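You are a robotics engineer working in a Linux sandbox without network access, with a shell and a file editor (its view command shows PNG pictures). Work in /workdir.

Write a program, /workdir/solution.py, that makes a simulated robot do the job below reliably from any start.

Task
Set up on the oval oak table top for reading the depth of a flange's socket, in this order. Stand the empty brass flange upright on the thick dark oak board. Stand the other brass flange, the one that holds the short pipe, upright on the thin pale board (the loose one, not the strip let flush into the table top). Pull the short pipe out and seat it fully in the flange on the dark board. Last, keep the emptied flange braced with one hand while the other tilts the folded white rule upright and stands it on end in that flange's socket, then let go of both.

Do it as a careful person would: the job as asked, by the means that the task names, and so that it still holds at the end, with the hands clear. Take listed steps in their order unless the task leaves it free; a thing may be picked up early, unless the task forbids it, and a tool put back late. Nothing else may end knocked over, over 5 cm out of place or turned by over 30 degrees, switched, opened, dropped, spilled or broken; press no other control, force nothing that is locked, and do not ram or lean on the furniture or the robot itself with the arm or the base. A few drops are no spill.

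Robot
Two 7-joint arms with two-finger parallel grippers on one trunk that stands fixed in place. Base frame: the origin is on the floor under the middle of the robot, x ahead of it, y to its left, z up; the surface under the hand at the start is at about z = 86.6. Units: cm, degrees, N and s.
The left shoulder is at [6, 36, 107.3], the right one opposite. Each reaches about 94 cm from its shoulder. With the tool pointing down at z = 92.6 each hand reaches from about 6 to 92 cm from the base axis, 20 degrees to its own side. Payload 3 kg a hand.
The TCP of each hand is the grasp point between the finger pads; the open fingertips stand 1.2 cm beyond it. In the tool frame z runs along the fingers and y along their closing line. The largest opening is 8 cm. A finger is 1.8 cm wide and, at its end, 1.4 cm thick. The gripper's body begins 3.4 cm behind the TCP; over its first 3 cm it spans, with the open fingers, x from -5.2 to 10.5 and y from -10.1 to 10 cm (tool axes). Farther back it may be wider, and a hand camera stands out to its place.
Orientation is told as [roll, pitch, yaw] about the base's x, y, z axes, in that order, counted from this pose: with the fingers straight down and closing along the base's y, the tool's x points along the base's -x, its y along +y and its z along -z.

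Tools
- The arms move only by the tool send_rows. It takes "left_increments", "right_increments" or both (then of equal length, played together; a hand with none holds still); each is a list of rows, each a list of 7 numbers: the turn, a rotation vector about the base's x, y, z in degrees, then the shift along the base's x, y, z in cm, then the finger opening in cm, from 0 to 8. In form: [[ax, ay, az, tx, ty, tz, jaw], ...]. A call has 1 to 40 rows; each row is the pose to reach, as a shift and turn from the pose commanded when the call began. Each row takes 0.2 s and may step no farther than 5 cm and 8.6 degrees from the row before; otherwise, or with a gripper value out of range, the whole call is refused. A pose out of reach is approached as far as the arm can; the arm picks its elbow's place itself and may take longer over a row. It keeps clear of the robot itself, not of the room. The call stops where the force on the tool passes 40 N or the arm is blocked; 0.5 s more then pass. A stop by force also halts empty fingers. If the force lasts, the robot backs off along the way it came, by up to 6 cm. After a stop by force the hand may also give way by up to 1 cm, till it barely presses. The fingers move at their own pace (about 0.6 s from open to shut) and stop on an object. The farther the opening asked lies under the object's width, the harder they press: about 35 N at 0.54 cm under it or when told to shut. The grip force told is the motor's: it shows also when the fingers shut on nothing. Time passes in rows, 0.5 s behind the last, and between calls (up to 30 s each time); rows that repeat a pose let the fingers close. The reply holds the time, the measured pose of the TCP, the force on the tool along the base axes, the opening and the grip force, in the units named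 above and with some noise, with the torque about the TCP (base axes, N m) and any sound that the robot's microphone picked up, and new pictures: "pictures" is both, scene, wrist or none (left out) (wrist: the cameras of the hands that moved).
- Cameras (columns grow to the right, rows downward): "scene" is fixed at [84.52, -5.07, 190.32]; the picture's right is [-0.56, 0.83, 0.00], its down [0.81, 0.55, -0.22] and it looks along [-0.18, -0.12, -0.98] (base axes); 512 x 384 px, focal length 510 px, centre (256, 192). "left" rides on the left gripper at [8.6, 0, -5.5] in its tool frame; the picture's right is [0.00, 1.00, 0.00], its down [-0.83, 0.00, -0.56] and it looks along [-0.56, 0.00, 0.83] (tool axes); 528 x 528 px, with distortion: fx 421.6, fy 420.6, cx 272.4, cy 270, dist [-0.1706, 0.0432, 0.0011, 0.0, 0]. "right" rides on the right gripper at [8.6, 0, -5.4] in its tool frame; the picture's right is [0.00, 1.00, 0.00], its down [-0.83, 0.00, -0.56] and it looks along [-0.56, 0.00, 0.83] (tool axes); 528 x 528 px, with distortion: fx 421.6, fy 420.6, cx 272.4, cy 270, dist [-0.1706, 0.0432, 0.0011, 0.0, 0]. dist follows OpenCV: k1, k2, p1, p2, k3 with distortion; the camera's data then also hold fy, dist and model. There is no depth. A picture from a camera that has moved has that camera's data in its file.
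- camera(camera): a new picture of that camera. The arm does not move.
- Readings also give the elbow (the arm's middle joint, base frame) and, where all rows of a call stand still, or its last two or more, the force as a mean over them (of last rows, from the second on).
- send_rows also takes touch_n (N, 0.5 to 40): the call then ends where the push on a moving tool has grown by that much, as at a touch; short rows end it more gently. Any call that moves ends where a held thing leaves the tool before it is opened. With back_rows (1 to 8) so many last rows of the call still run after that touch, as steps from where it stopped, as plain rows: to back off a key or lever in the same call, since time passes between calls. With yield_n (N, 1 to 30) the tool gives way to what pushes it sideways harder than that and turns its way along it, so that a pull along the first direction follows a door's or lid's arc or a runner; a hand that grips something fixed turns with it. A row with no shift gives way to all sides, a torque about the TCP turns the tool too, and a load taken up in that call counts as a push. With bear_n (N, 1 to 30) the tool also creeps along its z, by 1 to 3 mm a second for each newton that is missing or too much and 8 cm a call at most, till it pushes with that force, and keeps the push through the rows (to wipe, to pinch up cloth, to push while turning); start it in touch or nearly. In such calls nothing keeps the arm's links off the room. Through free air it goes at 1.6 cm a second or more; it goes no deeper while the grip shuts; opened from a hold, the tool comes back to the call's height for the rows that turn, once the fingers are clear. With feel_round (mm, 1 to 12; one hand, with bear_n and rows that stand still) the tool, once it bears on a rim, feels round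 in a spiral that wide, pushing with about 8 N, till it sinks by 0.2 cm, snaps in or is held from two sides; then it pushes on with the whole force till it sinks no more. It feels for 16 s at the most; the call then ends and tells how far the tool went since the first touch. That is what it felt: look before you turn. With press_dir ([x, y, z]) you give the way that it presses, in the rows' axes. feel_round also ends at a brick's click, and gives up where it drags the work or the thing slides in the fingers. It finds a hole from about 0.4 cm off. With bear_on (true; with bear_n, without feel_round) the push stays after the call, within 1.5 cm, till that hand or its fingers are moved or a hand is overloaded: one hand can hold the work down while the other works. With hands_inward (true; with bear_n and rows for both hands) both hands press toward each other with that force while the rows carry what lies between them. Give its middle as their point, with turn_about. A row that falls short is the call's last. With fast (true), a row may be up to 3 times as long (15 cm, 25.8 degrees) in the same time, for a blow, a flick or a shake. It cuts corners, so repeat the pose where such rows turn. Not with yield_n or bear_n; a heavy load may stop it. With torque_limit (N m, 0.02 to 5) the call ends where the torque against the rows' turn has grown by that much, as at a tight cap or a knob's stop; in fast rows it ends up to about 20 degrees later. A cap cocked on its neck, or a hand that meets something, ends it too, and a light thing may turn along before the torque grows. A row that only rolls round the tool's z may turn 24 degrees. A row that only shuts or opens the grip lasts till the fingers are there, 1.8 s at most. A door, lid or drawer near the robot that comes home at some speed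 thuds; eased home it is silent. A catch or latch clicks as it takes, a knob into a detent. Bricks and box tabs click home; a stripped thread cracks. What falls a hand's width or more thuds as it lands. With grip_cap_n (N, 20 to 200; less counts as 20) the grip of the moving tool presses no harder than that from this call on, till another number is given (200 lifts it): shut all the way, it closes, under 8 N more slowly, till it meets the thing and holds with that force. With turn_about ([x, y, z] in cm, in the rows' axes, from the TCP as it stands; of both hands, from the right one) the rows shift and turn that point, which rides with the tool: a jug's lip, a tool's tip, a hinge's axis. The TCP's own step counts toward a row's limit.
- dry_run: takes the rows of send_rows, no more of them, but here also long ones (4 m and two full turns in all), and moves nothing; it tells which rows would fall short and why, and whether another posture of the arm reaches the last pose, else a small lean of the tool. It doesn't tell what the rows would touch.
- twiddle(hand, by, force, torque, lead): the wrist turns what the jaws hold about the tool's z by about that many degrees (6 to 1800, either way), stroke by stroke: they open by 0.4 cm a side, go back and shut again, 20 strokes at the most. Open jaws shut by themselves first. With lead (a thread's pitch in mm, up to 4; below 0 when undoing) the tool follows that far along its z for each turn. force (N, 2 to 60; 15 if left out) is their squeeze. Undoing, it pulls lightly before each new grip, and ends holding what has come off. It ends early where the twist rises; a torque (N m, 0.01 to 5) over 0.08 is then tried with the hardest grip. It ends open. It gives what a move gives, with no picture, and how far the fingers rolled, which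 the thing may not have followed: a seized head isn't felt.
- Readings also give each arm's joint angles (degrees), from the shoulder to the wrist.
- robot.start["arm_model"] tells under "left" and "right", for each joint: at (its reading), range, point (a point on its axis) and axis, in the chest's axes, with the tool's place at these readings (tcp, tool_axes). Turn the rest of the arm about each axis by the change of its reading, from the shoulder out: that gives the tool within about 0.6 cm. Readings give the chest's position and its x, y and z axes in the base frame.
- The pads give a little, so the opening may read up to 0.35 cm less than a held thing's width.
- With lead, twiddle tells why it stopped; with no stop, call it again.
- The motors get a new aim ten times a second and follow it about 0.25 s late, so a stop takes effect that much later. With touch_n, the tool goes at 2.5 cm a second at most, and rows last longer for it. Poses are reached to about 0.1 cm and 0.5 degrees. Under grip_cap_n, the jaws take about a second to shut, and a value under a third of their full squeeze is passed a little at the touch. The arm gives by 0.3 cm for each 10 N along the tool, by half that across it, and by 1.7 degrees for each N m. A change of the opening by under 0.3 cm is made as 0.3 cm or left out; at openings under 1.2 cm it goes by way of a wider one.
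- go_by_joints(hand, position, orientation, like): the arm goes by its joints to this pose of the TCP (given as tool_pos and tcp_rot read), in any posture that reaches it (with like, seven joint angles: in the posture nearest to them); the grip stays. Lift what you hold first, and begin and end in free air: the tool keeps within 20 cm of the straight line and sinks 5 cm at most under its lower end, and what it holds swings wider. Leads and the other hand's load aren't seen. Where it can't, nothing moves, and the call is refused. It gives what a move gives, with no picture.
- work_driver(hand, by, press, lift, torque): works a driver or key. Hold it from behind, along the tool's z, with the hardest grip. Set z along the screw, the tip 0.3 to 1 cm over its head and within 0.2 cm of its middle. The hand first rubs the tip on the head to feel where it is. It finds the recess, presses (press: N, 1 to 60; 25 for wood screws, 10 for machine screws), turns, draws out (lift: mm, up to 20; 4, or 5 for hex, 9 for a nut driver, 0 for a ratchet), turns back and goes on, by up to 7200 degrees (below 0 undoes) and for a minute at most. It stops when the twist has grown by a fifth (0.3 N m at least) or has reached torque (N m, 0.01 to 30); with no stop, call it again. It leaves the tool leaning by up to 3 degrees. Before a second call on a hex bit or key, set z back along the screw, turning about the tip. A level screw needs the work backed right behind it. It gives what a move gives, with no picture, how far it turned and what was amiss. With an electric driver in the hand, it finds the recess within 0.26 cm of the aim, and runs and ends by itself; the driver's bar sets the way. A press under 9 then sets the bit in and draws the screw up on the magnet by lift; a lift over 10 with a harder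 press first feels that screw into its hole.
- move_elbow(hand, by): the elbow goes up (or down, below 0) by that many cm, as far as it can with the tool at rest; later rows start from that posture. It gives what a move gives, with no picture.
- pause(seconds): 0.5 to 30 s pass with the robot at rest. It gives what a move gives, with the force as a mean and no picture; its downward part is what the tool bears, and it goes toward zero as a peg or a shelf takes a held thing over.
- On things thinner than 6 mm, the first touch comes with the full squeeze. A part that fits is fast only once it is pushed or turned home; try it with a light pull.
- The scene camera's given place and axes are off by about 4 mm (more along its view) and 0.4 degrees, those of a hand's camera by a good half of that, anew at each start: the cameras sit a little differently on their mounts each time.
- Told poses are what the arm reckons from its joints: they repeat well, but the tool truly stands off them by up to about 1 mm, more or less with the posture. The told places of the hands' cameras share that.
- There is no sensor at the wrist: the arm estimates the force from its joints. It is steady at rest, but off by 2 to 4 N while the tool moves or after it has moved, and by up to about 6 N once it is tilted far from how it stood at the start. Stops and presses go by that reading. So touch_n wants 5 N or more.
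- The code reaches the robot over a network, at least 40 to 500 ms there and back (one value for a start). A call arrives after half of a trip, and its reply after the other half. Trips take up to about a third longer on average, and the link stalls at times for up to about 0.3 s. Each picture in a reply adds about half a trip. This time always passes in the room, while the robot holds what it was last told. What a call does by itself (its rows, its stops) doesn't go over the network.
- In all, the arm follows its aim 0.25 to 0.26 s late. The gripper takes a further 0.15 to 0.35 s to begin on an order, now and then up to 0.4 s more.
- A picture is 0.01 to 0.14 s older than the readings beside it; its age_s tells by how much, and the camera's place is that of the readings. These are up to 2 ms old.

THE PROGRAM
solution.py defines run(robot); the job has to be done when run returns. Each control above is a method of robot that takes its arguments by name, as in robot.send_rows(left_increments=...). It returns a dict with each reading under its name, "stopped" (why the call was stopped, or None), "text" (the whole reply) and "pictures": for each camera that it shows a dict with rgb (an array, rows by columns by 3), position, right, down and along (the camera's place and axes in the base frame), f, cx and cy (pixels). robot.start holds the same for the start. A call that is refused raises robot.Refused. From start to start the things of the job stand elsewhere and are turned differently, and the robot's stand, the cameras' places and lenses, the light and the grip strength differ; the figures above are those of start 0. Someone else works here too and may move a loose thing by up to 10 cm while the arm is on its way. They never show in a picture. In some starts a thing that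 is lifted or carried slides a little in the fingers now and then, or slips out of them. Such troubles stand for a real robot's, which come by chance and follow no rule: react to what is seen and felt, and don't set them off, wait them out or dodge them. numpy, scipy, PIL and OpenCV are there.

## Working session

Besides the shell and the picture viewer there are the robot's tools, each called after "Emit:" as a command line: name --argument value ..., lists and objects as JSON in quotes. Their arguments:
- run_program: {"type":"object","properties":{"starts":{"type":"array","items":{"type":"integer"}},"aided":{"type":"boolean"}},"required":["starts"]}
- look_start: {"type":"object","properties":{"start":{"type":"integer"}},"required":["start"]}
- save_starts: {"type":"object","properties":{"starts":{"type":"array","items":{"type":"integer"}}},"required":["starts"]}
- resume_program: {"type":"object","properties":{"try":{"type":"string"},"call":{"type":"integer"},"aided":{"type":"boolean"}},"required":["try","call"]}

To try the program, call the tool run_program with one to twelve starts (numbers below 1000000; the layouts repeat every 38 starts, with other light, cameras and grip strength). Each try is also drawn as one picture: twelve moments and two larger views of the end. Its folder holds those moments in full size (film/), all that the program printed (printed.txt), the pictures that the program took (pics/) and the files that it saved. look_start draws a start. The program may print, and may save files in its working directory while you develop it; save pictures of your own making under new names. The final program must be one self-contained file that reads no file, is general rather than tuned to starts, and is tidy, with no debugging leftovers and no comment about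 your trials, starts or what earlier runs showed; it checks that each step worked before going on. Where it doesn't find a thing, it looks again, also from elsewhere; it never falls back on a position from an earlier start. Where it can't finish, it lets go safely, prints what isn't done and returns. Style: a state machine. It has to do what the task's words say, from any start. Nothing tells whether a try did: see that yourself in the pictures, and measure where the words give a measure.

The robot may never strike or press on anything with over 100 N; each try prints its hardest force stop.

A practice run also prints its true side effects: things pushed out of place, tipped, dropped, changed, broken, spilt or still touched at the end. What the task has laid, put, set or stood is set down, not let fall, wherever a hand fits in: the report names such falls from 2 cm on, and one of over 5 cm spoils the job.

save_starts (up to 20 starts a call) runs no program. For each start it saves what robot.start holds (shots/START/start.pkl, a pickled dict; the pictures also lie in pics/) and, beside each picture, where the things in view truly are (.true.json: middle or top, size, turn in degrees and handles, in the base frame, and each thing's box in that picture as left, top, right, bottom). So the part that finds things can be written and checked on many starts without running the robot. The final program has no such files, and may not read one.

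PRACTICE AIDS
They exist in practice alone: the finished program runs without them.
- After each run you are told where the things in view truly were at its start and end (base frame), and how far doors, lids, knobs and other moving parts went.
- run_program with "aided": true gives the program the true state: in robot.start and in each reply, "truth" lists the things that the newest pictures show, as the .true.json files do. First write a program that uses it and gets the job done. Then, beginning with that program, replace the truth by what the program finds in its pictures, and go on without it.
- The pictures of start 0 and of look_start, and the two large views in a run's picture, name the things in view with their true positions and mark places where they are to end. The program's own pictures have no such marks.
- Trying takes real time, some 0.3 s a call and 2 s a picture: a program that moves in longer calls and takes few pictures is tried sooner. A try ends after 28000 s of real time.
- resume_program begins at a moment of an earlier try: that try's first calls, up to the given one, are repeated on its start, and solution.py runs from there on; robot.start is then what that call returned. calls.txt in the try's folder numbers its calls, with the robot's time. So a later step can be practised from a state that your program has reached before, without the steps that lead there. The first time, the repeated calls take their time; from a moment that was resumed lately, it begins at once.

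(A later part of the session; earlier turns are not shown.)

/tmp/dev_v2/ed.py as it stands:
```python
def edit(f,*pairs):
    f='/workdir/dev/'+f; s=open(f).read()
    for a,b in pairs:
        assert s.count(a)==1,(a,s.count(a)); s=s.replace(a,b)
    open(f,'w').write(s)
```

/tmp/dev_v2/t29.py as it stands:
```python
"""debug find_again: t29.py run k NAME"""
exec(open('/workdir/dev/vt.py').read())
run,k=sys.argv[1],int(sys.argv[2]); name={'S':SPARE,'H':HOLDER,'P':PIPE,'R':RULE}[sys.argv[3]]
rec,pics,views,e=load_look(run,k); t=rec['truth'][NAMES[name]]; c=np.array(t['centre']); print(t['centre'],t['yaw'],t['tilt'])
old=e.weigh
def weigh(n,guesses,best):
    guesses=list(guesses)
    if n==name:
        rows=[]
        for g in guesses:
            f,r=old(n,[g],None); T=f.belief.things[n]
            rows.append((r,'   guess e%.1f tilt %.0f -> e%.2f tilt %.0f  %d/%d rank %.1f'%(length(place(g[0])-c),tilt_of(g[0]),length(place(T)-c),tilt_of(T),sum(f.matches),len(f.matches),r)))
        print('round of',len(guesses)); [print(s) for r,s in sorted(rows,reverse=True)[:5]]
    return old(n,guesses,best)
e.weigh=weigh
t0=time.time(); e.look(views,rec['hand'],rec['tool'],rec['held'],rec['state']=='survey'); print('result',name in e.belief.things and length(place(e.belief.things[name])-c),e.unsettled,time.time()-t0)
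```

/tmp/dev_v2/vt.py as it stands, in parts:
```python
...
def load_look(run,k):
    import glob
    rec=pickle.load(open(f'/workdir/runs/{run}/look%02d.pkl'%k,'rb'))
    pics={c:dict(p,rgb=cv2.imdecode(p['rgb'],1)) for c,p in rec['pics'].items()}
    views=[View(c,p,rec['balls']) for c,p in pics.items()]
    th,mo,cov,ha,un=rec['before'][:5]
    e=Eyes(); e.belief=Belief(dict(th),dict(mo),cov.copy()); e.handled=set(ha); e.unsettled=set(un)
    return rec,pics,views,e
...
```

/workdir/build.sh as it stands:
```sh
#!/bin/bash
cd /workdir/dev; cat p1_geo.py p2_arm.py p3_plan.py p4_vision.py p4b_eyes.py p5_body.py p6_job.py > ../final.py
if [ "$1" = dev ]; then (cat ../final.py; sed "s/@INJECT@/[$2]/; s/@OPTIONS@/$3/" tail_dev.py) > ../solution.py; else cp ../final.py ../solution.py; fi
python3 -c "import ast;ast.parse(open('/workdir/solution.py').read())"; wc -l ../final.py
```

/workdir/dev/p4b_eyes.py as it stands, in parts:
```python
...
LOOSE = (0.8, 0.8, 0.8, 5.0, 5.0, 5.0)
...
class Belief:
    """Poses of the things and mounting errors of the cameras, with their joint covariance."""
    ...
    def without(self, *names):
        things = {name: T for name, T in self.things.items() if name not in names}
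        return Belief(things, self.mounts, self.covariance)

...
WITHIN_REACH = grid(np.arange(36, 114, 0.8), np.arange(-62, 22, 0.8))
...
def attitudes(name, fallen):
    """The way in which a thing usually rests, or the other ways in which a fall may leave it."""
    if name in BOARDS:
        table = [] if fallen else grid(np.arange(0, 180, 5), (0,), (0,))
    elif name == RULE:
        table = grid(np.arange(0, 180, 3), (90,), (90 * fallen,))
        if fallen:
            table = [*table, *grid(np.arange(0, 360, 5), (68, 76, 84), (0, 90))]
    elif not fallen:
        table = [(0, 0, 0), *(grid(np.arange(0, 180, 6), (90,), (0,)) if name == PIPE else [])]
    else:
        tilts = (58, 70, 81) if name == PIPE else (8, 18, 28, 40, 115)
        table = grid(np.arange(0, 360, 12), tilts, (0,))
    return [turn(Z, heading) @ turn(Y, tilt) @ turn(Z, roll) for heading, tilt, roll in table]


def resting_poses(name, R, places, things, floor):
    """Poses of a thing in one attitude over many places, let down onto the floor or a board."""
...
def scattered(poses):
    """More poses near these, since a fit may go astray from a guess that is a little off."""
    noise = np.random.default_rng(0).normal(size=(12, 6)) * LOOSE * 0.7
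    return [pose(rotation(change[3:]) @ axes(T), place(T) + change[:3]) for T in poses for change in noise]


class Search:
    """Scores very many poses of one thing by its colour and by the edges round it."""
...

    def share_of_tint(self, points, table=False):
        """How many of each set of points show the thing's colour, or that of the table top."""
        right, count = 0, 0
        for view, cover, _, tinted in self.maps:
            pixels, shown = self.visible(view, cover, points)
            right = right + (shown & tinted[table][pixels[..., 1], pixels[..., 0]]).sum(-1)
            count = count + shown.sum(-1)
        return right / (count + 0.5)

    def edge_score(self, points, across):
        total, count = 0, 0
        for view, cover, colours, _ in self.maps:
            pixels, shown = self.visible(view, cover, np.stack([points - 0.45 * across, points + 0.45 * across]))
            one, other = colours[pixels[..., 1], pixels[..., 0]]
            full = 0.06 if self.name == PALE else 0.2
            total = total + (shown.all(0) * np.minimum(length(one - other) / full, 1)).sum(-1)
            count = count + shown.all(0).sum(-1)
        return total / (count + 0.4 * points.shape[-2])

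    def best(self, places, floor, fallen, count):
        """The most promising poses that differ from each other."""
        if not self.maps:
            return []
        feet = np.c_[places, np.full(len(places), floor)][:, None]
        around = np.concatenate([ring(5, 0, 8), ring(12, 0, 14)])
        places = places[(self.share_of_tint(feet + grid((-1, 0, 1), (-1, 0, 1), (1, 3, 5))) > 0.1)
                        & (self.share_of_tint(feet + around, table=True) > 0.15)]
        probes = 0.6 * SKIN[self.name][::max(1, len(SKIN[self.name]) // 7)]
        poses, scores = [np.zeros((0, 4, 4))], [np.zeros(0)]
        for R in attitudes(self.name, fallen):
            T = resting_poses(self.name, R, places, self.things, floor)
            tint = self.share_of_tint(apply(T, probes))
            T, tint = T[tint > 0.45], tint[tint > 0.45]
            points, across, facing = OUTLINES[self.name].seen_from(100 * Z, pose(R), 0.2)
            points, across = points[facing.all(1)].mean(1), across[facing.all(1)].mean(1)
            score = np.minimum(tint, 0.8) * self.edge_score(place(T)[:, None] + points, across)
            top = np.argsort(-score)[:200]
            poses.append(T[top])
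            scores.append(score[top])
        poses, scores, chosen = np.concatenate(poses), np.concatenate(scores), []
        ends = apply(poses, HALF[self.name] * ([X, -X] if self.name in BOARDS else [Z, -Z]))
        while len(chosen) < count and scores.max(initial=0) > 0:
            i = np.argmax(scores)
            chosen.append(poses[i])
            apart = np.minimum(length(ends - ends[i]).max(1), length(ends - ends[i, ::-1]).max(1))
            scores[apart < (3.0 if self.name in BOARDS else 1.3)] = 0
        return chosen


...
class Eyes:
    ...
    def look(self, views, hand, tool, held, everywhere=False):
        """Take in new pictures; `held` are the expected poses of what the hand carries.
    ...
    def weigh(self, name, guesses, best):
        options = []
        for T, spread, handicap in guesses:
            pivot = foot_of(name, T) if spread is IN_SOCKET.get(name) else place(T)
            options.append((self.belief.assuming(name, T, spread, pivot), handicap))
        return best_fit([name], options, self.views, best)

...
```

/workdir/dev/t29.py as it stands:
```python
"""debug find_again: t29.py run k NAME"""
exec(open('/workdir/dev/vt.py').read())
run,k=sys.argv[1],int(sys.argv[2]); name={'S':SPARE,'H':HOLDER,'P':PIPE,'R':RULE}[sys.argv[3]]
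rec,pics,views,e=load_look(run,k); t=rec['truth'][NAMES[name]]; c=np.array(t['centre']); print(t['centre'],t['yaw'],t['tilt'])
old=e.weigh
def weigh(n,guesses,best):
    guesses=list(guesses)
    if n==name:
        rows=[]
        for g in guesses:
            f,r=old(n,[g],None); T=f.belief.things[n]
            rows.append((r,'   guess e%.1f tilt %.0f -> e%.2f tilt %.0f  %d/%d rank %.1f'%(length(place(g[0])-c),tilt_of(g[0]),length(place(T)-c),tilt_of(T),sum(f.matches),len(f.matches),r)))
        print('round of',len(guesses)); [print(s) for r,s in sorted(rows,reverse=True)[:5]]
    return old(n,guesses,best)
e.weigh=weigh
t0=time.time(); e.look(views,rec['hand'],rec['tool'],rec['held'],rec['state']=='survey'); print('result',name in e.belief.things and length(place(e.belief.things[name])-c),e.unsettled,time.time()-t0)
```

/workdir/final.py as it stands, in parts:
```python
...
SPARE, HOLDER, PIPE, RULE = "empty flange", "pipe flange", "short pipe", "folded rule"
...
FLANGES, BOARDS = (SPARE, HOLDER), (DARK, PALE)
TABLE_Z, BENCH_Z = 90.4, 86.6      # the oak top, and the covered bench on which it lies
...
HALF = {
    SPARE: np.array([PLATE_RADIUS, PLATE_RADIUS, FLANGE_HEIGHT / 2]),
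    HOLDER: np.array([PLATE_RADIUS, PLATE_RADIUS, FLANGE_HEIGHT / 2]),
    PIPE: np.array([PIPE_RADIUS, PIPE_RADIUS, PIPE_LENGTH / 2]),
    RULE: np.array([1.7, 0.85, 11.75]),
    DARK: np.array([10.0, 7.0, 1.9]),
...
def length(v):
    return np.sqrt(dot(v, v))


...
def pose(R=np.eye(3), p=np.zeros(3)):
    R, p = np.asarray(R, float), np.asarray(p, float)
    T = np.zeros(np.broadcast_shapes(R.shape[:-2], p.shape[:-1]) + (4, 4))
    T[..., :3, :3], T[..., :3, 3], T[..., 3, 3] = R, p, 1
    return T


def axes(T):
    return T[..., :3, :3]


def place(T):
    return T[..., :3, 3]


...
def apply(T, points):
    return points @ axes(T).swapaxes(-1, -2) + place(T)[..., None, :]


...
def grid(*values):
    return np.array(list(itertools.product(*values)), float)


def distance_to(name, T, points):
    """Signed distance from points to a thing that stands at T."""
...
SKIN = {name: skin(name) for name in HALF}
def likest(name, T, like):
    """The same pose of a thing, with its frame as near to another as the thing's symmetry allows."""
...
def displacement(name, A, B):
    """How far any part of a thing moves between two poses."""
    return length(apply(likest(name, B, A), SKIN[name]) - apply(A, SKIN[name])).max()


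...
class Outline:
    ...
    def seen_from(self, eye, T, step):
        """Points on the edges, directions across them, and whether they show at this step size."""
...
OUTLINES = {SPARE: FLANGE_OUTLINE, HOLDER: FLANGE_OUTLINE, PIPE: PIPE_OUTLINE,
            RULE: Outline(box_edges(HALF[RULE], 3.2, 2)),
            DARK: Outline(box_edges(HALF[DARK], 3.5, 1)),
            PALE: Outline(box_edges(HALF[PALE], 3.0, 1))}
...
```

Emit:
run_program --starts '[414]' --aided true

```text
start 414: the program ran to its end; ended at 405 s after 161 calls; force stops 0; side effects: none; picture: runs/034_start414/film.png
truly, at the start (base frame, cm): spare flange middle [72.8, -19.1, 93.6], turned -135.0 degrees; dark oak sample middle [76.0, -40.1, 92.3], turned 148.0 degrees; pipe flange middle [84.0, -3.5, 93.6], turned -105.0 degrees; thin test board middle [60.8, -8.5, 91.0], turned -45.0 degrees; short pipe middle [84.0, -3.5, 97.1], turned -125.0 degrees; spare flange socket top [72.8, -19.1, 91.2], turned -147.0 degrees; folding rule middle [57.7, -21.8, 92.1], turned -52.0 degrees; flange socket top [84.0, -3.5, 91.3], turned -135.0 degrees; wireless charger middle [71.7, 8.4, 88.5], turned -143.0 degrees; foam mounting pad middle [71.6, 8.5, 87.2], turned -143.0 degrees; paint brush middle [55.5, 43.5, 86.8], turned 45.0 degrees; plywood cover plate middle [86.3, 6.4, 90.1], turned -143.0 degrees
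truly, at the end (base frame, cm): spare flange middle [76.0, -40.1, 97.4], turned -135.0 degrees; dark oak sample middle [76.0, -40.1, 92.3], turned 148.0 degrees; pipe flange middle [60.9, -8.6, 94.8], turned -105.0 degrees; thin test board middle [60.8, -8.5, 91.0], turned -45.0 degrees; short pipe middle [76.1, -40.2, 100.9], turned -124.0 degrees; spare flange socket top [76.0, -40.1, 95.0], turned -147.0 degrees; folding rule middle [61.2, -8.5, 104.2], turned 29.0 degrees; flange socket top [60.9, -8.6, 92.5], turned -135.0 degrees; paint brush middle [55.5, 43.5, 86.8], turned 45.0 degrees; wireless charger middle [71.7, 8.4, 88.5], turned -143.0 degrees; foam mounting pad middle [71.6, 8.5, 87.2], turned -143.0 degrees
carry: the right hand injected slip
carry: the right hand injected slip
All four steps are done.
cpu 99 s, 302 MB, 45 looks
```

```bash
cd /workdir; export OMP_NUM_THREADS=1 OPENBLAS_NUM_THREADS=1; cat > /tmp/x.py <<'E'
exec(open('/workdir/dev/vt.py').read())
rec,pics,views,e=load_look('033_start419',18); e.look(views,rec['hand'],rec['tool'],rec['held'],True); U=e.belief.things[PIPE]; print(U)
for k in (17,19):
    rec,pics,views,e=load_look('033_start419',k); e.belief=Belief(dict(rec['after']),rec['mounts'],e.belief.covariance); e.views=views
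    f,r=e.weigh(PIPE,[(U,LOOSE,0)],None); print(k,sum(f.matches),len(f.matches),displacement(PIPE,U,f.belief.things[PIPE]))
    s=Search(PIPE,e.belief.without(PIPE),views); area=WITHIN_REACH[length(WITHIN_REACH-place(U)[:2])<14]
    for fallen in (False,True):
        for T in s.best(area,TABLE_Z,fallen,6):
            T=likest(PIPE,T,U); print('  ',fallen,place(T)-place(U),T[:3,2]-U[:3,2])
    probes=0.6*SKIN[PIPE][::max(1,len(SKIN[PIPE])//7)]; print('tint',s.share_of_tint(apply(U,probes)))
    p,a,fa=OUTLINES[PIPE].seen_from(100*Z,pose(axes(U)),0.2); print('edge',s.edge_score(place(U)[None,None]+p[fa.all(1)].mean(1),a[fa.all(1)].mean(1)))
    print('rest',place(resting_poses(PIPE,axes(U),place(U)[None,:2],e.belief.things,TABLE_Z)[0])-place(U))
    print([round(displacement(PIPE,U,e.weigh(PIPE,[(T,LOOSE,0)],None)[0].belief.things[PIPE]),1) for T in scattered([U])])
E
python3 /tmp/x.py | sed 's/np.float64//g'
```

```text
[[ -0.1   -0.82  -0.57  66.91]
 [  0.17  -0.58   0.8  -17.53]
 [ -0.98  -0.02   0.2   93.83]
 [  0.     0.     0.     1.  ]]
17 42 48 0.09079110561986466
   False [-3.71  2.73  0.11] [-0.3 -0.3 -0.2]
   False [-1.31 -2.07 -1.03] [-0.43 -0.69 -0.2 ]
   False [-4.51  4.33  0.11] [-0.38 -0.49 -0.2 ]
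   False [ 0.29 -0.47  0.11] [ 0.16  0.12 -0.2 ]
   False [-6.11  4.33  0.11] [-0.43 -0.8  -0.2 ]
   False [-4.51  3.53  0.11] [-0.41 -0.59 -0.2 ]
   True [-2.11  6.73  0.84] [ 0.67  0.14 -0.54]
   True [-5.31  4.33  0.39] [-0.4  -0.59 -0.04]
   True [-2.91  2.73  0.83] [-0.29 -0.42  0.14]
   True [-6.11  4.33  0.39] [-0.33 -0.4  -0.04]
   True [-2.11  5.13  1.  ] [ 0.47  0.18 -0.36]
   True [-2.11  6.73  0.39] [ 0.47  0.18 -0.36]
tint 0.9803921568627451
edge [0.65]
rest [0.  0.  0.1]
[(0.1), (1.9), (1.7), (0.1), (0.1), (0.1), (0.1), (0.1), (1.5), (0.1), (2.2), (2.0)]
19 40 41 0.30536453141857234
   False [-5.31  4.33  0.1 ] [-0.41 -0.59 -0.2 ]
   False [-2.91  1.93  0.1 ] [-0.35 -0.39 -0.2 ]
   False [-4.51  4.33  0.1 ] [-0.35 -0.39 -0.2 ]
   False [-3.71  1.93 -1.03] [-0.41 -0.59 -0.2 ]
   False [-3.71  2.73  0.1 ] [-0.3 -0.3 -0.2]
   False [-3.71 -0.47 -1.03] [-0.3 -1.3 -0.2]
   True [-4.51  2.73  0.37] [-0.4  -0.59 -0.04]
   True [-2.11  5.13  0.99] [ 0.47  0.18 -0.36]
   True [-4.51  3.53  0.37] [-0.33 -0.4  -0.36]
   True [-6.11  4.33  0.83] [-0.29 -0.42  0.14]
   True [-2.11  6.73  0.83] [ 0.67  0.14 -0.54]
   True [0.29 0.33 1.71] [ 0.14 -0.06  0.33]
tint 0.9795918367346939
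edge [0.71]
rest [0.  0.  0.1]
[(0.1), (0.4), (2.0), (0.2), (0.4), (0.1), (0.2), (0.6), (1.7), (0.2), (0.1), (2.0)]
```

```bash
cd /workdir; export OMP_NUM_THREADS=1 OPENBLAS_NUM_THREADS=1; python3 - <<'E'
exec(open('/workdir/dev/ed.py').read())
edit('p4b_eyes.py',
('''            top = np.argsort(-score)[:200]
''','''            top = np.argsort(-score)[:200]
            for flange in set(FLANGES) & set(self.things):
                top = top[distance_to(flange, self.things[flange], apply(T[top], SKIN[self.name])).min(-1) > -1]
'''))
E
awk 'length>115{print FILENAME": "FNR}' dev/p*.py; python3 /tmp/x.py | sed 's/np.float64//g' | sed -n '5,17p;22,34p';  for k in 17 18 19; do python3 dev/t29.py 033_start419 $k P | tail -1; done
```

```text
17 44 49 0.09880329711127206
   False [-1.3  -2.05 -1.03] [-0.43 -0.69 -0.2 ]
   False [ 0.3  -0.45  0.11] [ 0.16  0.12 -0.2 ]
   False [-6.1   4.35  0.11] [-0.43 -0.8  -0.2 ]
   False [-4.5   3.55  0.11] [-0.41 -0.59 -0.2 ]
   False [-4.5   3.55  0.11] [-0.3 -0.3 -0.2]
   False [-2.1   1.15  0.11] [-0.38 -0.49 -0.2 ]
   True [-5.3   4.35  0.38] [-0.4  -0.59 -0.04]
   True [-2.9   2.75  0.83] [-0.29 -0.42  0.14]
   True [-0.5  -0.45  1.  ] [ 0.07  0.06 -0.36]
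   True [-2.1   1.15 -0.14] [-0.33 -0.4  -0.04]
   True [-2.9   1.95  1.71] [-0.12 -0.3   0.33]
   True [-2.9   0.35 -0.14] [-0.4  -0.59 -0.04]
19 39 41 0.3013855507355694
   False [-5.3   4.35  0.1 ] [-0.41 -0.59 -0.2 ]
   False [-2.9   1.95  0.1 ] [-0.34 -0.39 -0.2 ]
   False [-3.7   1.95 -1.03] [-0.41 -0.59 -0.2 ]
   False [-3.7  -0.45 -1.03] [-0.3 -1.3 -0.2]
   False [-2.1   1.95  3.55] [ 0.57 -0.8   0.8 ]
   False [-2.9   1.15  0.1 ] [-0.38 -0.49 -0.2 ]
   True [-4.5   2.75  0.37] [-0.4  -0.59 -0.04]
   True [-4.5   3.55  0.37] [-0.33 -0.4  -0.36]
   True [0.3  0.35 1.71] [ 0.14 -0.06  0.33]
   True [-0.5  -0.45  1.71] [ 0.   -0.17  0.33]
   True [-2.9   1.95 -0.14] [-0.33 -0.4  -0.04]
   True [-4.5   2.75  0.83] [-0.35 -0.6   0.14]
result 0.24941417075064098 set() 16.39458656311035
result 0.08846004871840395 set() 8.25754976272583
result 15.333809860438086 {'short pipe'} 34.88403058052063
```

```bash
cd /workdir; export OMP_NUM_THREADS=1 OPENBLAS_NUM_THREADS=1; python3 - <<'E'
exec(open('/workdir/dev/ed.py').read())
edit('p4b_eyes.py',
('return total / (count + 0.4 * points.shape[-2])','return total / (count + 1.2 * points.shape[-2])'),
('''        tilts = (58, 70, 81) if name == PIPE else (8, 18, 28, 40, 115)
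        table = grid(np.arange(0, 360, 12), tilts, (0,))''','''        step, tilts = (7.5, (58, 69, 77, 84)) if name == PIPE else (12, (8, 18, 28, 40, 115))
        table = grid(np.arange(0, 360, step), tilts, (0,))'''))
E
python3 /tmp/x.py | sed 's/np.float64//g' | sed -n '5,17p;22,34p';  for k in 17 18 19; do python3 dev/t29.py 033_start419 $k P | tail -1; done; python3 dev/t29.py 033_start418 22 P | tail -1
```

```text
17 43 49 0.09641413886384931
   False [-1.3  -2.06 -1.01] [-0.43 -0.69 -0.2 ]
   False [-2.1   1.14  0.13] [-0.38 -0.49 -0.2 ]
   False [ 1.1  -0.46 -1.01] [ 0.46  0.2  -0.2 ]
   False [-1.3  -0.46 -1.01] [-0.38 -0.49 -0.2 ]
   False [-6.1   4.34  0.13] [-0.43 -0.8  -0.2 ]
   False [-1.3   0.34 -1.01] [-0.34 -0.39 -0.2 ]
   True [-2.1   1.14  0.24] [-0.33 -0.43  0.03]
   True [-4.5   3.54  0.5 ] [-0.37 -0.55  0.03]
   True [-0.5   1.14  1.73] [ 0.05 -0.13  0.33]
   True [-2.1   1.14  0.93] [-0.29 -0.44  0.16]
   True [-6.1   4.34  0.5 ] [-0.4  -0.67  0.03]
   True [-0.5  -0.46  0.24] [0.32 0.14 0.03]
19 39 41 0.247230558239662
   False [-5.3   4.34  0.12] [-0.41 -0.59 -0.2 ]
   False [-2.9   1.94  0.12] [-0.34 -0.39 -0.2 ]
   False [-0.5  -0.46  2.44] [ 0.57 -0.8   0.8 ]
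   False [-2.1   1.94  3.57] [ 0.57 -0.8   0.8 ]
   False [ 2.7  -2.06  2.44] [ 0.57 -0.8   0.8 ]
   False [-3.7   1.94 -1.01] [-0.41 -0.59 -0.2 ]
   True [ 0.3  -0.46  1.73] [ 0.05 -0.13  0.33]
   True [-0.5  -0.46  1.73] [-0.03 -0.2   0.33]
   True [1.1  0.34 1.73] [ 0.24 -0.01  0.33]
   True [-2.1   6.74  0.93] [ 0.69  0.13 -0.56]
   True [0.3  0.34 0.24] [0.32 0.14 0.03]
   True [-4.5   2.74  0.31] [-0.42 -0.67 -0.09]
result 15.332004967528272 {'short pipe'} 32.37726879119873
result 0.09976551780071101 set() 19.900073051452637
result 15.333809860438086 {'short pipe'} 36.66729474067688
result 1.013018801405357 set() 35.92654848098755
```

```bash
cd /workdir; export OMP_NUM_THREADS=1 OPENBLAS_NUM_THREADS=1; python3 - <<'E'
exec(open('/workdir/dev/ed.py').read())
edit('p4b_eyes.py',
('return total / (count + 1.2 * points.shape[-2])','return total / (count + 0.4 * points.shape[-2])'),
('(7.5, (58, 69, 77, 84))','(7.5, (58, 69, 79, 90))'),
('def share_of_tint(self, points, table=False):','def share_of_tint(self, points, table=False, doubt=0.5):'),
('return right / (count + 0.5)','return right / (count + doubt)'),
('''            points, across, facing = OUTLINES[self.name].seen_from(100 * Z, pose(R), 0.2)
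            points, across = points[facing.all(1)].mean(1), across[facing.all(1)].mean(1)
            score = np.minimum(tint, 0.8) * self.edge_score(place(T)[:, None] + points, across)
''','''            if self.name == PIPE and fallen:      # its highlights would pass for edges
                score = self.share_of_tint(apply(T, 0.92 * SKIN[PIPE]), doubt=12)
            else:
                score = np.minimum(tint, 0.8) * self.edge_score(R, place(T))
'''),
('''    def edge_score(self, points, across):
        total, count = 0, 0
''','''    def edge_score(self, R, places):
        """How strong the edges are along the outline that the thing has from above."""
        points, across, facing = OUTLINES[self.name].seen_from(100 * Z, pose(R), 0.2)
        points, across = places[:, None] + points[facing.all(1)].mean(1), across[facing.all(1)].mean(1)
        total, count = 0, 0
'''))
E
sed -i '/edge_score/d' /tmp/x.py; python3 /tmp/x.py | sed 's/np.float64//g' | grep True;  for k in 17 18 19; do python3 dev/t29.py 033_start419 $k P | tail -1; done; python3 dev/t29.py 033_start418 22 P | tail -1
```

```text
   True [-1.29  1.92  0.04] [-0.03 -0.02 -0.02]
   True [-1.29  1.92  0.1 ] [ 0.07  0.07 -0.21]
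   True [-1.29  1.12  0.1 ] [-0.14 -0.09 -0.21]
   True [-1.29  1.92  0.9 ] [0.1  0.01 0.15]
   True [-0.49  1.12  1.7 ] [ 0.05 -0.13  0.32]
   True [-1.29  1.12  0.9 ] [-0.09 -0.14  0.15]
   True [-1.29  1.92  0.04] [-0.03 -0.02 -0.02]
   True [-1.29  1.12  0.9 ] [-0.   -0.06  0.15]
   True [-1.29  1.92  0.09] [ 0.07  0.07 -0.21]
   True [-1.29  1.92  0.9 ] [0.1  0.01 0.15]
   True [-0.49  1.12  0.04] [ 0.08  0.05 -0.02]
   True [-0.49  0.32  0.04] [-0.03 -0.02 -0.02]
result 1.1479407398498191 set() 38.97242450714111
result 0.07130466649998222 set() 11.164877653121948
result 0.15096517779979018 set() 13.166488409042358
result 0.03615702819305655 set() 11.927147388458252
```

```bash
cd /workdir; export OMP_NUM_THREADS=1 OPENBLAS_NUM_THREADS=1; python3 - <<'E'
exec(open('/workdir/dev/ed.py').read())
edit('p4b_eyes.py',
('''                score = self.share_of_tint(apply(T, 0.92 * SKIN[PIPE]), doubt=12)
''','''                score = (self.share_of_tint(apply(T, 0.92 * SKIN[PIPE]), doubt=12)
                         - 0.2 * self.share_of_tint(apply(T, 1.15 * HALF[PIPE] * [Z, -Z])))
'''))
E
python3 /tmp/x.py | sed 's/np.float64//g' | grep True;  for k in 17 18 19; do python3 dev/t29.py 033_start419 $k P | tail -1; done; python3 dev/t29.py 033_start418 22 P | tail -1; cat dev/t14.py
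```

```text
   True [-0.49  1.12  0.04] [-0.03 -0.02 -0.02]
   True [-0.49  1.12  0.1 ] [ 0.07  0.07 -0.21]
   True [-0.49 -0.48  0.9 ] [-0.09 -0.14  0.15]
   True [-1.29  1.12  0.1 ] [-0.04 -0.   -0.21]
   True [-0.49  0.32  0.9 ] [-0.   -0.06  0.15]
   True [-1.29  1.92  1.18] [-0.13 -0.1  -0.4 ]
   True [ 0.31 -0.48  0.09] [-0.04 -0.   -0.21]
   True [-0.49  1.12  1.16] [-0.13 -0.1  -0.4 ]
   True [0.31 0.32 0.09] [ 0.07  0.07 -0.21]
   True [-0.49  0.32  1.16] [ 0.08  0.05 -0.4 ]
   True [-1.29  1.12  0.9 ] [-0.   -0.06  0.15]
   True [-1.29  1.92  1.16] [-0.03 -0.02 -0.4 ]
result 0.06231945406762362 set() 13.61368465423584
result 0.07130466649998222 set() 10.094486474990845
result 0.15096517779979018 set() 12.452848434448242
result 0.047776266621231404 set() 11.439064979553223
"""offline: step 1 with the spare flange displaced"""
src=open('/workdir/dev/t7.py').read(); exec(src[:src.index('for s in map')])
n=ok=0
for s in map(int,sys.argv[1:]):
    d,T=TR.load(s); W=world_of(T); rb=Fake(); rb.start=d; rng=np.random.default_rng(s)
    job=Job(rb); job.world.update(W); job.inland=np.linspace(*[foot_of(n,W[n]) for n in FLANGES],7); job.body.swing=lambda side,q:setq(job,side,q)
    for side in SIDES: job.travel(side,job.lookouts[0][side])
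    k=0
    while k<8:
        M=shifted(W[SPARE],rng.uniform(4,10)*turn(Z,rng.uniform(0,360))@X)
        gaps={o:distance_to(o,W[o],apply(M,ring(PLATE_RADIUS,-2.8,60))).min() for o in W if o!=SPARE}
        if min(gaps.values())<0.1: continue
        k+=1; n+=1; job.world[SPARE]=M; job.tries[STEPS[0]]=0
        try: st=job.choose(); job.travel(job.hand,job.plan.reach.perch); ok+=1; r=(job.plan.cost>9 or st=='draw_near') and '%s %s %s c%.1f %s'%(st,job.hand,desc(job.plan.reach),job.plan.cost,place(job.plan.keys[-1])[:2])
        except Trouble as e: r='FAIL %s'%e
        if r: print(s,place(M)[:2],'d%.1f'%length((place(M)-job.body.arms['right'].shoulder)[:2]),{o:round(float(g),1) for o,g in gaps.items() if g<3},r,flush=True)
        for side in SIDES: setq(job,side,job.lookouts[0][side])
print(ok,n)
```

```bash
cd /workdir; grep -n "INJECTED slip folded" -A16 runs/033_start414/trace.txt | cut -c1-120; grep -n "t 3[01][0-9]\|30[0-9]\.\|29[0-9]\." runs/033_start414/calls.txt | head -20 | cut -c1-120; ./build.sh dev "" "inland=[(72.8,-19.1),(84,-3.5)]"
```

```text
233:!! INJECTED slip folded rule foot z 100.6 [ 60.7  -9.5 112.3] after 7.3
234-  t292.6 send_rows right 40  [60.42, -9.57, 113.33] F [0.7, 0.1, 0.0] w 3.2 0.0 injected slip 
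235-       truth folded rule [52.8, -8.7, 95.6] 95.0 99 [90.4, 100.7] in hand [-19.   -1.6  -3.1]
236-!! TROUBLE the right hand injected slip
237-== recover folded rule right cpu 59
238-  t294.8 pause right 0  [60.42, -9.56, 113.33] F [0.6, 0.1, -0.2] w 3.2 0.0  
239-       truth folded rule [44.5, -8.3, 87.4] 116.0 90 [86.6, 88.3] in hand [-28.9  -2.8  -9.1]
240-  t298.8 send_rows right 17  [49.78, -10.57, 117.41] F [0.4, 1.6, 0.1] w 3.2 0.1  
241-  t300.7 send_rows right 2  [49.76, -10.54, 117.4] F [0.4, 1.7, 0.2] w 8.0 0.2  
242-  t302.1 send_rows left 2  [61.1, -7.99, 96.72] F [-2.6, 3.8, -5.0] w 7.96 0.2  
243-  t306.2 send_rows left 17  [66.02, 1.44, 100.87] F [-1.1, 2.8, -5.5] w 7.96 0.0  
244-  t308.3 send_rows left 7  [65.98, 1.46, 116.08] F [-3.9, 3.8, -5.0] w 7.96 0.0  
245-  t309.3 send_rows left 2  [65.97, 1.46, 116.04] F [-4.1, 4.0, -4.6] w 7.96 0.1  
246-== survey folded rule right cpu 59
247-  t311.7 go_by_joints left 0  [61.45, 11.68, 118.66] F [-1.6, 2.7, -3.6] w 7.96 0.0  
248-  t313.9 go_by_joints left 0  [56.0, 25.04, 124.03] F [-1.9, 0.3, -0.9] w 7.96 0.0  
249-  t315.1 go_by_joints right 0  [48.33, -11.74, 124.31] F [-0.2, 0.7, 0.5] w 8.0 0.1  
122:122 291.4 s send_rows
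123:123 292.6 s send_rows
124:124 294.8 s pause
125:125 298.8 s send_rows
126:126 300.7 s send_rows
127:127 302.1 s send_rows
128:128 306.2 s send_rows
129:129 308.3 s send_rows
130:130 309.3 s send_rows
1962 ../final.py
```

Emit:
resume_program --try "033_start414" --call 130 --aided true

```text
start 414: the program ran to its end; ended at 445 s after 49 calls; force stops 0; side effects: none; picture: runs/035_start414/film.png
truly, at the start (base frame, cm): spare flange middle [72.8, -19.1, 93.6], turned -135.0 degrees; dark oak sample middle [76.0, -40.1, 92.3], turned 148.0 degrees; pipe flange middle [84.0, -3.5, 93.6], turned -105.0 degrees; thin test board middle [60.8, -8.5, 91.0], turned -45.0 degrees; short pipe middle [84.0, -3.5, 97.1], turned -125.0 degrees; spare flange socket top [72.8, -19.1, 91.2], turned -147.0 degrees; folding rule middle [57.7, -21.8, 92.1], turned -52.0 degrees; flange socket top [84.0, -3.5, 91.3], turned -135.0 degrees; wireless charger middle [71.7, 8.4, 88.5], turned -143.0 degrees; foam mounting pad middle [71.6, 8.5, 87.2], turned -143.0 degrees; paint brush middle [55.5, 43.5, 86.8], turned 45.0 degrees; plywood cover plate middle [86.3, 6.4, 90.1], turned -143.0 degrees
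truly, at the end (base frame, cm): spare flange middle [76.1, -40.1, 97.4], turned -134.0 degrees; dark oak sample middle [76.0, -40.1, 92.3], turned 148.0 degrees; pipe flange middle [60.8, -8.5, 94.8], turned -106.0 degrees; thin test board middle [60.8, -8.5, 91.0], turned -45.0 degrees; short pipe middle [76.1, -40.1, 100.9], turned -124.0 degrees; spare flange socket top [76.1, -40.1, 95.0], turned -146.0 degrees; folding rule middle [61.2, -8.3, 104.2], turned -152.0 degrees; flange socket top [60.8, -8.5, 92.5], turned -135.0 degrees; paint brush middle [55.5, 43.5, 86.8], turned 45.0 degrees; wireless charger middle [71.7, 8.4, 88.5], turned -143.0 degrees; foam mounting pad middle [71.6, 8.5, 87.2], turned -143.0 degrees
All four steps are done.
cpu 86 s, 253 MB, 12 looks
```

```bash
cd /workdir; ./build.sh dev "(PIPE,3,22),(PIPE,3,14),(RULE,3,20),(RULE,3,16),(RULE,2,12)" ""
```

```text
1962 ../final.py
```

Emit:
run_program --starts '[421,422,423,424,425,426,427,428]' --aided true

```text
start 421: the program ran to its end; ended at 1418 s after 511 calls; force stops 0; side effects: chest folding rule on the floor; picture: runs/036_start421/film.png
truly, at the start (base frame, cm): spare flange middle [76.4, -22.6, 93.6], turned -135.0 degrees; dark oak sample middle [85.8, -41.5, 92.3], turned -150.0 degrees; pipe flange middle [87.5, -7.0, 93.6], turned -105.0 degrees; thin test board middle [64.3, -12.0, 91.0], turned -45.0 degrees; short pipe middle [87.5, -7.0, 97.1], turned -125.0 degrees; spare flange socket top [76.4, -22.6, 91.2], turned -147.0 degrees; folding rule middle [59.6, -21.1, 92.1], turned 145.0 degrees; flange socket top [87.5, -7.0, 91.3], turned -135.0 degrees; wireless charger middle [75.3, 4.9, 88.5], turned -143.0 degrees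; foam mounting pad middle [75.2, 4.9, 87.2], turned -143.0 degrees
truly, at the end (base frame, cm): spare flange middle [86.4, -42.8, 97.4], turned -132.0 degrees; dark oak sample middle [85.8, -41.5, 92.3], turned -150.0 degrees; pipe flange middle [64.1, -11.8, 94.8], turned -105.0 degrees; thin test board middle [64.3, -12.0, 91.0], turned -45.0 degrees; short pipe middle [86.3, -42.8, 100.9], turned -89.0 degrees; spare flange socket top [86.4, -42.8, 95.0], turned -144.0 degrees; folding rule middle [32.0, -43.6, 0.8], turned -97.0 degrees; flange socket top [64.1, -11.8, 92.5], turned -134.0 degrees; paint brush middle [59.0, 40.0, 86.8], turned 45.0 degrees; felt waxing block middle [53.7, 46.7, 87.8], turned -141.0 degrees; sponge middle [37.8, 43.5, 87.6]
carry: the right hand stopped in row 4 (right hand): the held thing left the tool; the commanded pose is now the measured one
carry: the right hand injected slip
carry: the right hand injected slip
carry: the right hand stopped in row 6 (right hand): the held thing left the tool; the commanded pose is now the measured one
carry: the right hand injected slip
carry: the right hand injected slip
approach: the folded rule is not where it was
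grasp: the right fingers closed to 0.0 cm
grasp: the right fingers closed to 0.0 cm
grasp: the right fingers closed to 0.0 cm
approach: the folded rule is not where it was
approach: the folded rule is not where it was
approach: the folded rule is not where it was
Not done: the folded rule is not seen standing in the pipe flange.
cpu 515 s, 371 MB, 122 looks

start 422: the program ran to its end; ended at 979 s after 285 calls; force stops 0; side effects: chest folding rule on the floor; chest folding rule was dropped, not set down; pipe stub was dropped, not set down; picture: runs/036_start422/film.png
truly, at the start (base frame, cm): spare flange middle [94.2, -24.2, 93.6], turned -164.0 degrees; dark oak sample middle [74.5, -38.7, 92.3], turned -46.0 degrees; pipe flange middle [87.5, 0.0, 93.6], turned -105.0 degrees; thin test board middle [64.4, -4.9, 91.0], turned -45.0 degrees; short pipe middle [87.5, 0.0, 97.1], turned -125.0 degrees; spare flange socket top [94.2, -24.2, 91.2], turned -176.0 degrees; folding rule middle [60.7, -18.2, 92.1], turned -77.0 degrees; flange socket top [87.5, 0.0, 91.3], turned -135.0 degrees; wireless charger middle [75.3, 12.0, 88.5], turned -143.0 degrees; foam mounting pad middle [75.2, 12.0, 87.2], turned -143.0 degrees; plywood cover plate middle [89.9, 9.9, 90.1], turned -143.0 degrees
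truly, at the end (base frame, cm): spare flange middle [74.5, -38.8, 97.4], turned -163.0 degrees; dark oak sample middle [74.5, -38.7, 92.3], turned -46.0 degrees; pipe flange middle [65.4, -5.0, 94.8], turned -69.0 degrees; thin test board middle [64.4, -4.9, 91.0], turned -45.0 degrees; short pipe middle [74.6, -38.9, 100.9], turned -32.0 degrees; spare flange socket top [74.5, -38.8, 95.0], turned -175.0 degrees; folding rule middle [11.9, 22.0, 0.8], turned 151.0 degrees; flange socket top [65.4, -5.0, 92.5], turned -99.0 degrees; wireless charger middle [75.3, 12.0, 88.5], turned -143.0 degrees; foam mounting pad middle [75.2, 12.0, 87.2], turned -143.0 degrees; paint brush middle [59.0, 47.0, 86.8], turned 45.0 degrees
grasp: the empty flange is not where it was
carry: the right hand injected slip
carry: the right hand injected slip
carry: the right hand stopped in row 7 (right hand): the held thing left the tool; the commanded pose is now the measured one
carry: the right hand injected slip
carry: the right hand injected slip
approach: the folded rule is not where it was
choose: no way found to move the folded rule
choose: no way found to move the folded rule
choose: no way found to move the folded rule
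choose: no way found to move the folded rule
choose: no way found to move the folded rule
choose: no way found to move the folded rule
Not done: the folded rule is not seen standing in the pipe flange.
cpu 768 s, 328 MB, 69 looks

start 423: the program ran to its end; ended at 391 s after 163 calls; force stops 0; side effects: none; picture: runs/036_start423/film.png
truly, at the start (base frame, cm): spare flange middle [76.4, -15.6, 93.6], turned -135.0 degrees; dark oak sample middle [85.6, -33.4, 92.3], turned 50.0 degrees; pipe flange middle [87.5, 0.0, 93.6], turned -105.0 degrees; thin test board middle [64.3, -4.9, 91.0], turned -45.0 degrees; short pipe middle [87.5, 0.0, 97.1], turned -125.0 degrees; spare flange socket top [76.4, -15.6, 91.2], turned -147.0 degrees; folding rule middle [60.0, -15.1, 92.1], turned -28.0 degrees; flange socket top [87.5, 0.0, 91.3], turned -135.0 degrees; wireless charger middle [75.3, 12.0, 88.5], turned -143.0 degrees; foam mounting pad middle [75.2, 12.0, 87.2], turned -143.0 degrees; paint brush middle [59.0, 47.0, 86.8], turned 45.0 degrees; plywood cover plate middle [89.9, 9.9, 90.1], turned -143.0 degrees
truly, at the end (base frame, cm): spare flange middle [85.7, -33.5, 97.4], turned -135.0 degrees; dark oak sample middle [85.6, -33.4, 92.3], turned 50.0 degrees; pipe flange middle [64.3, -5.1, 94.8], turned -105.0 degrees; thin test board middle [64.3, -5.0, 91.0], turned -45.0 degrees; short pipe middle [85.8, -33.6, 100.9], turned 4.0 degrees; spare flange socket top [85.7, -33.5, 95.0], turned -147.0 degrees; folding rule middle [64.3, -4.9, 104.2], turned -156.0 degrees; flange socket top [64.3, -5.1, 92.5], turned -135.0 degrees; wireless charger middle [75.3, 12.0, 88.5], turned -143.0 degrees; foam mounting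 pad middle [75.2, 12.0, 87.2], turned -143.0 degrees; paint brush middle [59.0, 47.0, 86.8], turned 45.0 degrees
carry: the right hand injected slip
carry: the right hand injected slip
All four steps are done.
cpu 88 s, 289 MB, 46 looks

start 424: the program ran to its end; ended at 731 s after 200 calls; force stops 0; side effects: chest folding rule on the floor; picture: runs/036_start424/film.png
truly, at the start (base frame, cm): spare flange middle [72.8, -19.1, 93.6], turned -135.0 degrees; dark oak sample middle [76.4, -36.8, 92.3], turned -45.0 degrees; pipe flange middle [84.0, -3.5, 93.6], turned -105.0 degrees; thin test board middle [60.8, -8.5, 91.0], turned -45.0 degrees; short pipe middle [84.0, -3.5, 97.1], turned -125.0 degrees; spare flange socket top [72.8, -19.1, 91.2], turned -147.0 degrees; folding rule middle [57.1, -19.9, 92.1], turned 138.0 degrees; flange socket top [84.0, -3.5, 91.3], turned -135.0 degrees; wireless charger middle [71.7, 8.4, 88.5], turned -143.0 degrees; foam mounting pad middle [71.6, 8.5, 87.2], turned -143.0 degrees; plywood cover plate middle [86.3, 6.4, 90.1], turned -143.0 degrees
truly, at the end (base frame, cm): spare flange middle [76.4, -36.8, 97.4], turned -135.0 degrees; dark oak sample middle [76.4, -36.8, 92.3], turned -45.0 degrees; pipe flange middle [60.7, -8.5, 94.8], turned -102.0 degrees; thin test board middle [60.8, -8.5, 91.0], turned -45.0 degrees; short pipe middle [76.4, -36.8, 100.9], turned -119.0 degrees; spare flange socket top [76.4, -36.8, 95.0], turned -147.0 degrees; folding rule middle [21.1, -69.0, 0.8], turned -134.0 degrees; flange socket top [60.7, -8.5, 92.5], turned -131.0 degrees; paint brush middle [55.5, 43.5, 86.8], turned 45.0 degrees; wireless charger middle [71.7, 8.4,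 88.5], turned -143.0 degrees; foam mounting pad middle [71.6, 8.5, 87.2], turned -143.0 degrees; felt waxing block middle [50.2, 50.2, 87.8], turned -141.0 degrees
carry: the right hand stopped in row 12 (right hand): the held thing left the tool; the commanded pose is now the measured one
carry: the right hand injected slip
carry: the right hand injected slip
carry: the right hand injected slip
choose: no way found to move the folded rule
choose: no way found to move the folded rule
choose: no way found to move the folded rule
choose: no way found to move the folded rule
choose: no way found to move the folded rule
choose: no way found to move the folded rule
choose: no way found to move the folded rule
choose: no way found to move the folded rule
Not done: the folded rule is not seen standing in the pipe flange.
cpu 511 s, 347 MB, 52 looks

start 425: the program ran to its end; ended at 812 s after 314 calls; force stops 0; side effects: none; picture: runs/036_start425/film.png
truly, at the start (base frame, cm): spare flange middle [76.4, -15.6, 93.6], turned -135.0 degrees; dark oak sample middle [76.4, -41.2, 92.3], turned 133.0 degrees; pipe flange middle [87.5, 0.0, 93.6], turned -105.0 degrees; thin test board middle [64.3, -4.9, 91.0], turned -45.0 degrees; short pipe middle [87.5, 0.0, 97.1], turned -125.0 degrees; spare flange socket top [76.4, -15.6, 91.2], turned -147.0 degrees; folding rule middle [69.2, -32.8, 92.1], turned 55.0 degrees; flange socket top [87.5, 0.0, 91.3], turned -135.0 degrees; wireless charger middle [75.3, 12.0, 88.5], turned -143.0 degrees
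truly, at the end (base frame, cm): spare flange middle [76.7, -41.2, 97.4], turned -136.0 degrees; dark oak sample middle [76.4, -41.2, 92.3], turned 133.0 degrees; pipe flange middle [64.4, -5.1, 94.8], turned -105.0 degrees; thin test board middle [64.4, -4.9, 91.0], turned -45.0 degrees; short pipe middle [76.8, -41.3, 100.9], turned 152.0 degrees; folding rule middle [64.4, -5.0, 104.2], turned -152.0 degrees; flange socket top [64.4, -5.1, 92.5], turned -135.0 degrees; wireless charger middle [75.3, 12.0, 88.5], turned -143.0 degrees; foam mounting pad middle [75.2, 12.0, 87.2], turned -143.0 degrees; paint brush middle [59.0, 47.0, 86.8], turned 45.0 degrees
carry: the right hand injected slip
carry: the right hand injected slip
lift: the right hand stopped in row 4 (right hand): the held thing left the tool; the commanded pose is now the measured one
lift: the right hand stopped in row 4 (right hand): the held thing left the tool; the commanded pose is now the measured one
carry: the right hand injected slip
carry: the right hand injected slip
carry: the right hand injected slip
All four steps are done.
cpu 124 s, 303 MB, 80 looks

start 426: the program ran to its end; ended at 429 s after 185 calls; force stops 0; side effects: none; picture: runs/036_start426/film.png
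truly, at the start (base frame, cm): spare flange middle [72.8, -19.1, 93.6], turned -135.0 degrees; dark oak sample middle [82.5, -37.5, 92.3], turned -85.0 degrees; pipe flange middle [84.0, -3.5, 93.6], turned -105.0 degrees; thin test board middle [60.8, -8.5, 91.0], turned -45.0 degrees; short pipe middle [84.0, -3.5, 97.1], turned -125.0 degrees; spare flange socket top [72.8, -19.1, 91.2], turned -147.0 degrees; folding rule middle [59.1, -27.2, 92.1], turned 139.0 degrees; flange socket top [84.0, -3.5, 91.3], turned -135.0 degrees; wireless charger middle [71.7, 8.4, 88.5], turned -143.0 degrees; foam mounting pad middle [71.6, 8.5, 87.2], turned -143.0 degrees; plywood cover plate middle [86.3, 6.4, 90.1], turned -143.0 degrees
truly, at the end (base frame, cm): spare flange middle [82.5, -37.5, 97.4], turned -135.0 degrees; dark oak sample middle [82.5, -37.5, 92.3], turned -85.0 degrees; pipe flange middle [60.9, -8.6, 94.8], turned -108.0 degrees; thin test board middle [60.9, -8.6, 91.0], turned -44.0 degrees; short pipe middle [82.5, -37.5, 100.9], turned -127.0 degrees; spare flange socket top [82.5, -37.5, 95.0], turned -147.0 degrees; folding rule middle [61.1, -8.6, 104.2], turned -143.0 degrees; flange socket top [60.9, -8.6, 92.5], turned -137.0 degrees; paint brush middle [55.5, 43.5, 86.8], turned 45.0 degrees; wireless charger middle [71.7, 8.4, 88.5], turned -143.0 degrees; foam mounting pad middle [71.6, 8.5, 87.2], turned -143.0 degrees
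carry: the right hand injected slip
carry: the right hand injected slip
carry: the right hand injected slip
All four steps are done.
cpu 96 s, 292 MB, 50 looks

start 427: the program ran to its end; ended at 630 s after 256 calls; force stops 0; side effects: none; picture: runs/036_start427/film.png
truly, at the start (base frame, cm): spare flange middle [76.4, -15.5, 93.6], turned -135.0 degrees; dark oak sample middle [87.9, -31.7, 92.3], turned -16.0 degrees; pipe flange middle [87.5, 0.0, 93.6], turned -105.0 degrees; thin test board middle [64.3, -4.9, 91.0], turned -45.0 degrees; short pipe middle [87.5, 0.0, 97.1], turned -125.0 degrees; spare flange socket top [76.4, -15.5, 91.2], turned -147.0 degrees; folding rule middle [61.0, -20.4, 92.1], turned 144.0 degrees; flange socket top [87.5, 0.0, 91.3], turned -135.0 degrees; wireless charger middle [75.3, 12.0, 88.5], turned -143.0 degrees; foam mounting pad middle [75.2, 12.0, 87.2], turned -143.0 degrees; plywood cover plate middle [89.9, 9.9, 90.1], turned -143.0 degrees
truly, at the end (base frame, cm): spare flange middle [88.1, -31.9, 97.4], turned -135.0 degrees; dark oak sample middle [87.9, -31.7, 92.3], turned -16.0 degrees; pipe flange middle [64.0, -4.8, 94.8], turned -105.0 degrees; thin test board middle [64.4, -4.9, 91.0], turned -45.0 degrees; short pipe middle [88.1, -31.9, 100.9], turned -115.0 degrees; spare flange socket top [88.1, -31.9, 95.0], turned -147.0 degrees; folding rule middle [64.1, -4.7, 104.2], turned -159.0 degrees; flange socket top [64.0, -4.8, 92.5], turned -135.0 degrees; wireless charger middle [75.3, 12.0, 88.5], turned -143.0 degrees; foam mounting pad middle [75.2, 12.0, 87.2], turned -143.0 degrees; paint brush middle [59.0, 47.0, 86.8], turned 45.0 degrees
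carry: the right hand injected slip
carry: the right hand injected slip
carry: the right hand injected slip
carry: the right hand injected slip
carry: the right hand injected slip
All four steps are done.
cpu 159 s, 295 MB, 66 looks

start 428: the program ran to its end; ended at 1120 s after 406 calls; force stops 0; side effects: none; picture: runs/036_start428/film.png
truly, at the start (base frame, cm): spare flange middle [76.4, -22.6, 93.6], turned -135.0 degrees; dark oak sample middle [94.8, -33.0, 92.3], turned -144.0 degrees; pipe flange middle [87.5, -7.0, 93.6], turned -105.0 degrees; thin test board middle [64.3, -12.0, 91.0], turned -45.0 degrees; short pipe middle [87.5, -7.0, 97.1], turned -125.0 degrees; spare flange socket top [76.4, -22.6, 91.2], turned -147.0 degrees; folding rule middle [66.9, -37.6, 92.1], turned 176.0 degrees; flange socket top [87.5, -7.0, 91.3], turned -135.0 degrees; wireless charger middle [75.3, 4.9, 88.5], turned -143.0 degrees; foam mounting pad middle [75.2, 4.9, 87.2], turned -143.0 degrees
truly, at the end (base frame, cm): spare flange middle [95.1, -33.2, 97.4], turned -135.0 degrees; dark oak sample middle [94.8, -33.0, 92.3], turned -144.0 degrees; pipe flange middle [64.8, -12.3, 94.8], turned -107.0 degrees; thin test board middle [64.4, -12.0, 91.0], turned -45.0 degrees; short pipe middle [95.2, -33.1, 100.9], turned -127.0 degrees; spare flange socket top [95.1, -33.2, 95.0], turned -147.0 degrees; folding rule middle [54.3, -32.9, 87.4], turned -76.0 degrees; flange socket top [64.8, -12.3, 92.5], turned -137.0 degrees; paint brush middle [59.0, 40.0, 86.8], turned 45.0 degrees
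carry: the right hand injected slip
carry: the right hand injected slip
carry: the right hand injected slip
carry: the right hand injected slip
carry: the right hand injected slip
grasp: the right hand stopped in row 5 (right hand): the force on the tool changed by as much as was asked; the commanded pose now lies on the row's line, as far along as the tool got
grasp: the right hand stopped in row 5 (right hand): the force on the tool changed by as much as was asked; the commanded pose now lies on the row's line, as far along as the tool got
grasp: the right hand stopped in row 5 (right hand): the force on the tool changed by as much as was asked; the commanded pose now lies on the row's line, as far along as the tool got
grasp: the right hand stopped in row 5 (right hand): the force on the tool changed by as much as was asked; the commanded pose now lies on the row's line, as far along as the tool got
grasp: the right hand stopped in row 5 (right hand): the force on the tool changed by as much as was asked; the commanded pose now lies on the row's line, as far along as the tool got
grasp: the right hand stopped in row 5 (right hand): the force on the tool changed by as much as was asked; the commanded pose now lies on the row's line, as far along as the tool got
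Not done: the folded rule is not seen standing in the pipe flange.
cpu 176 s, 338 MB, 94 looks
```

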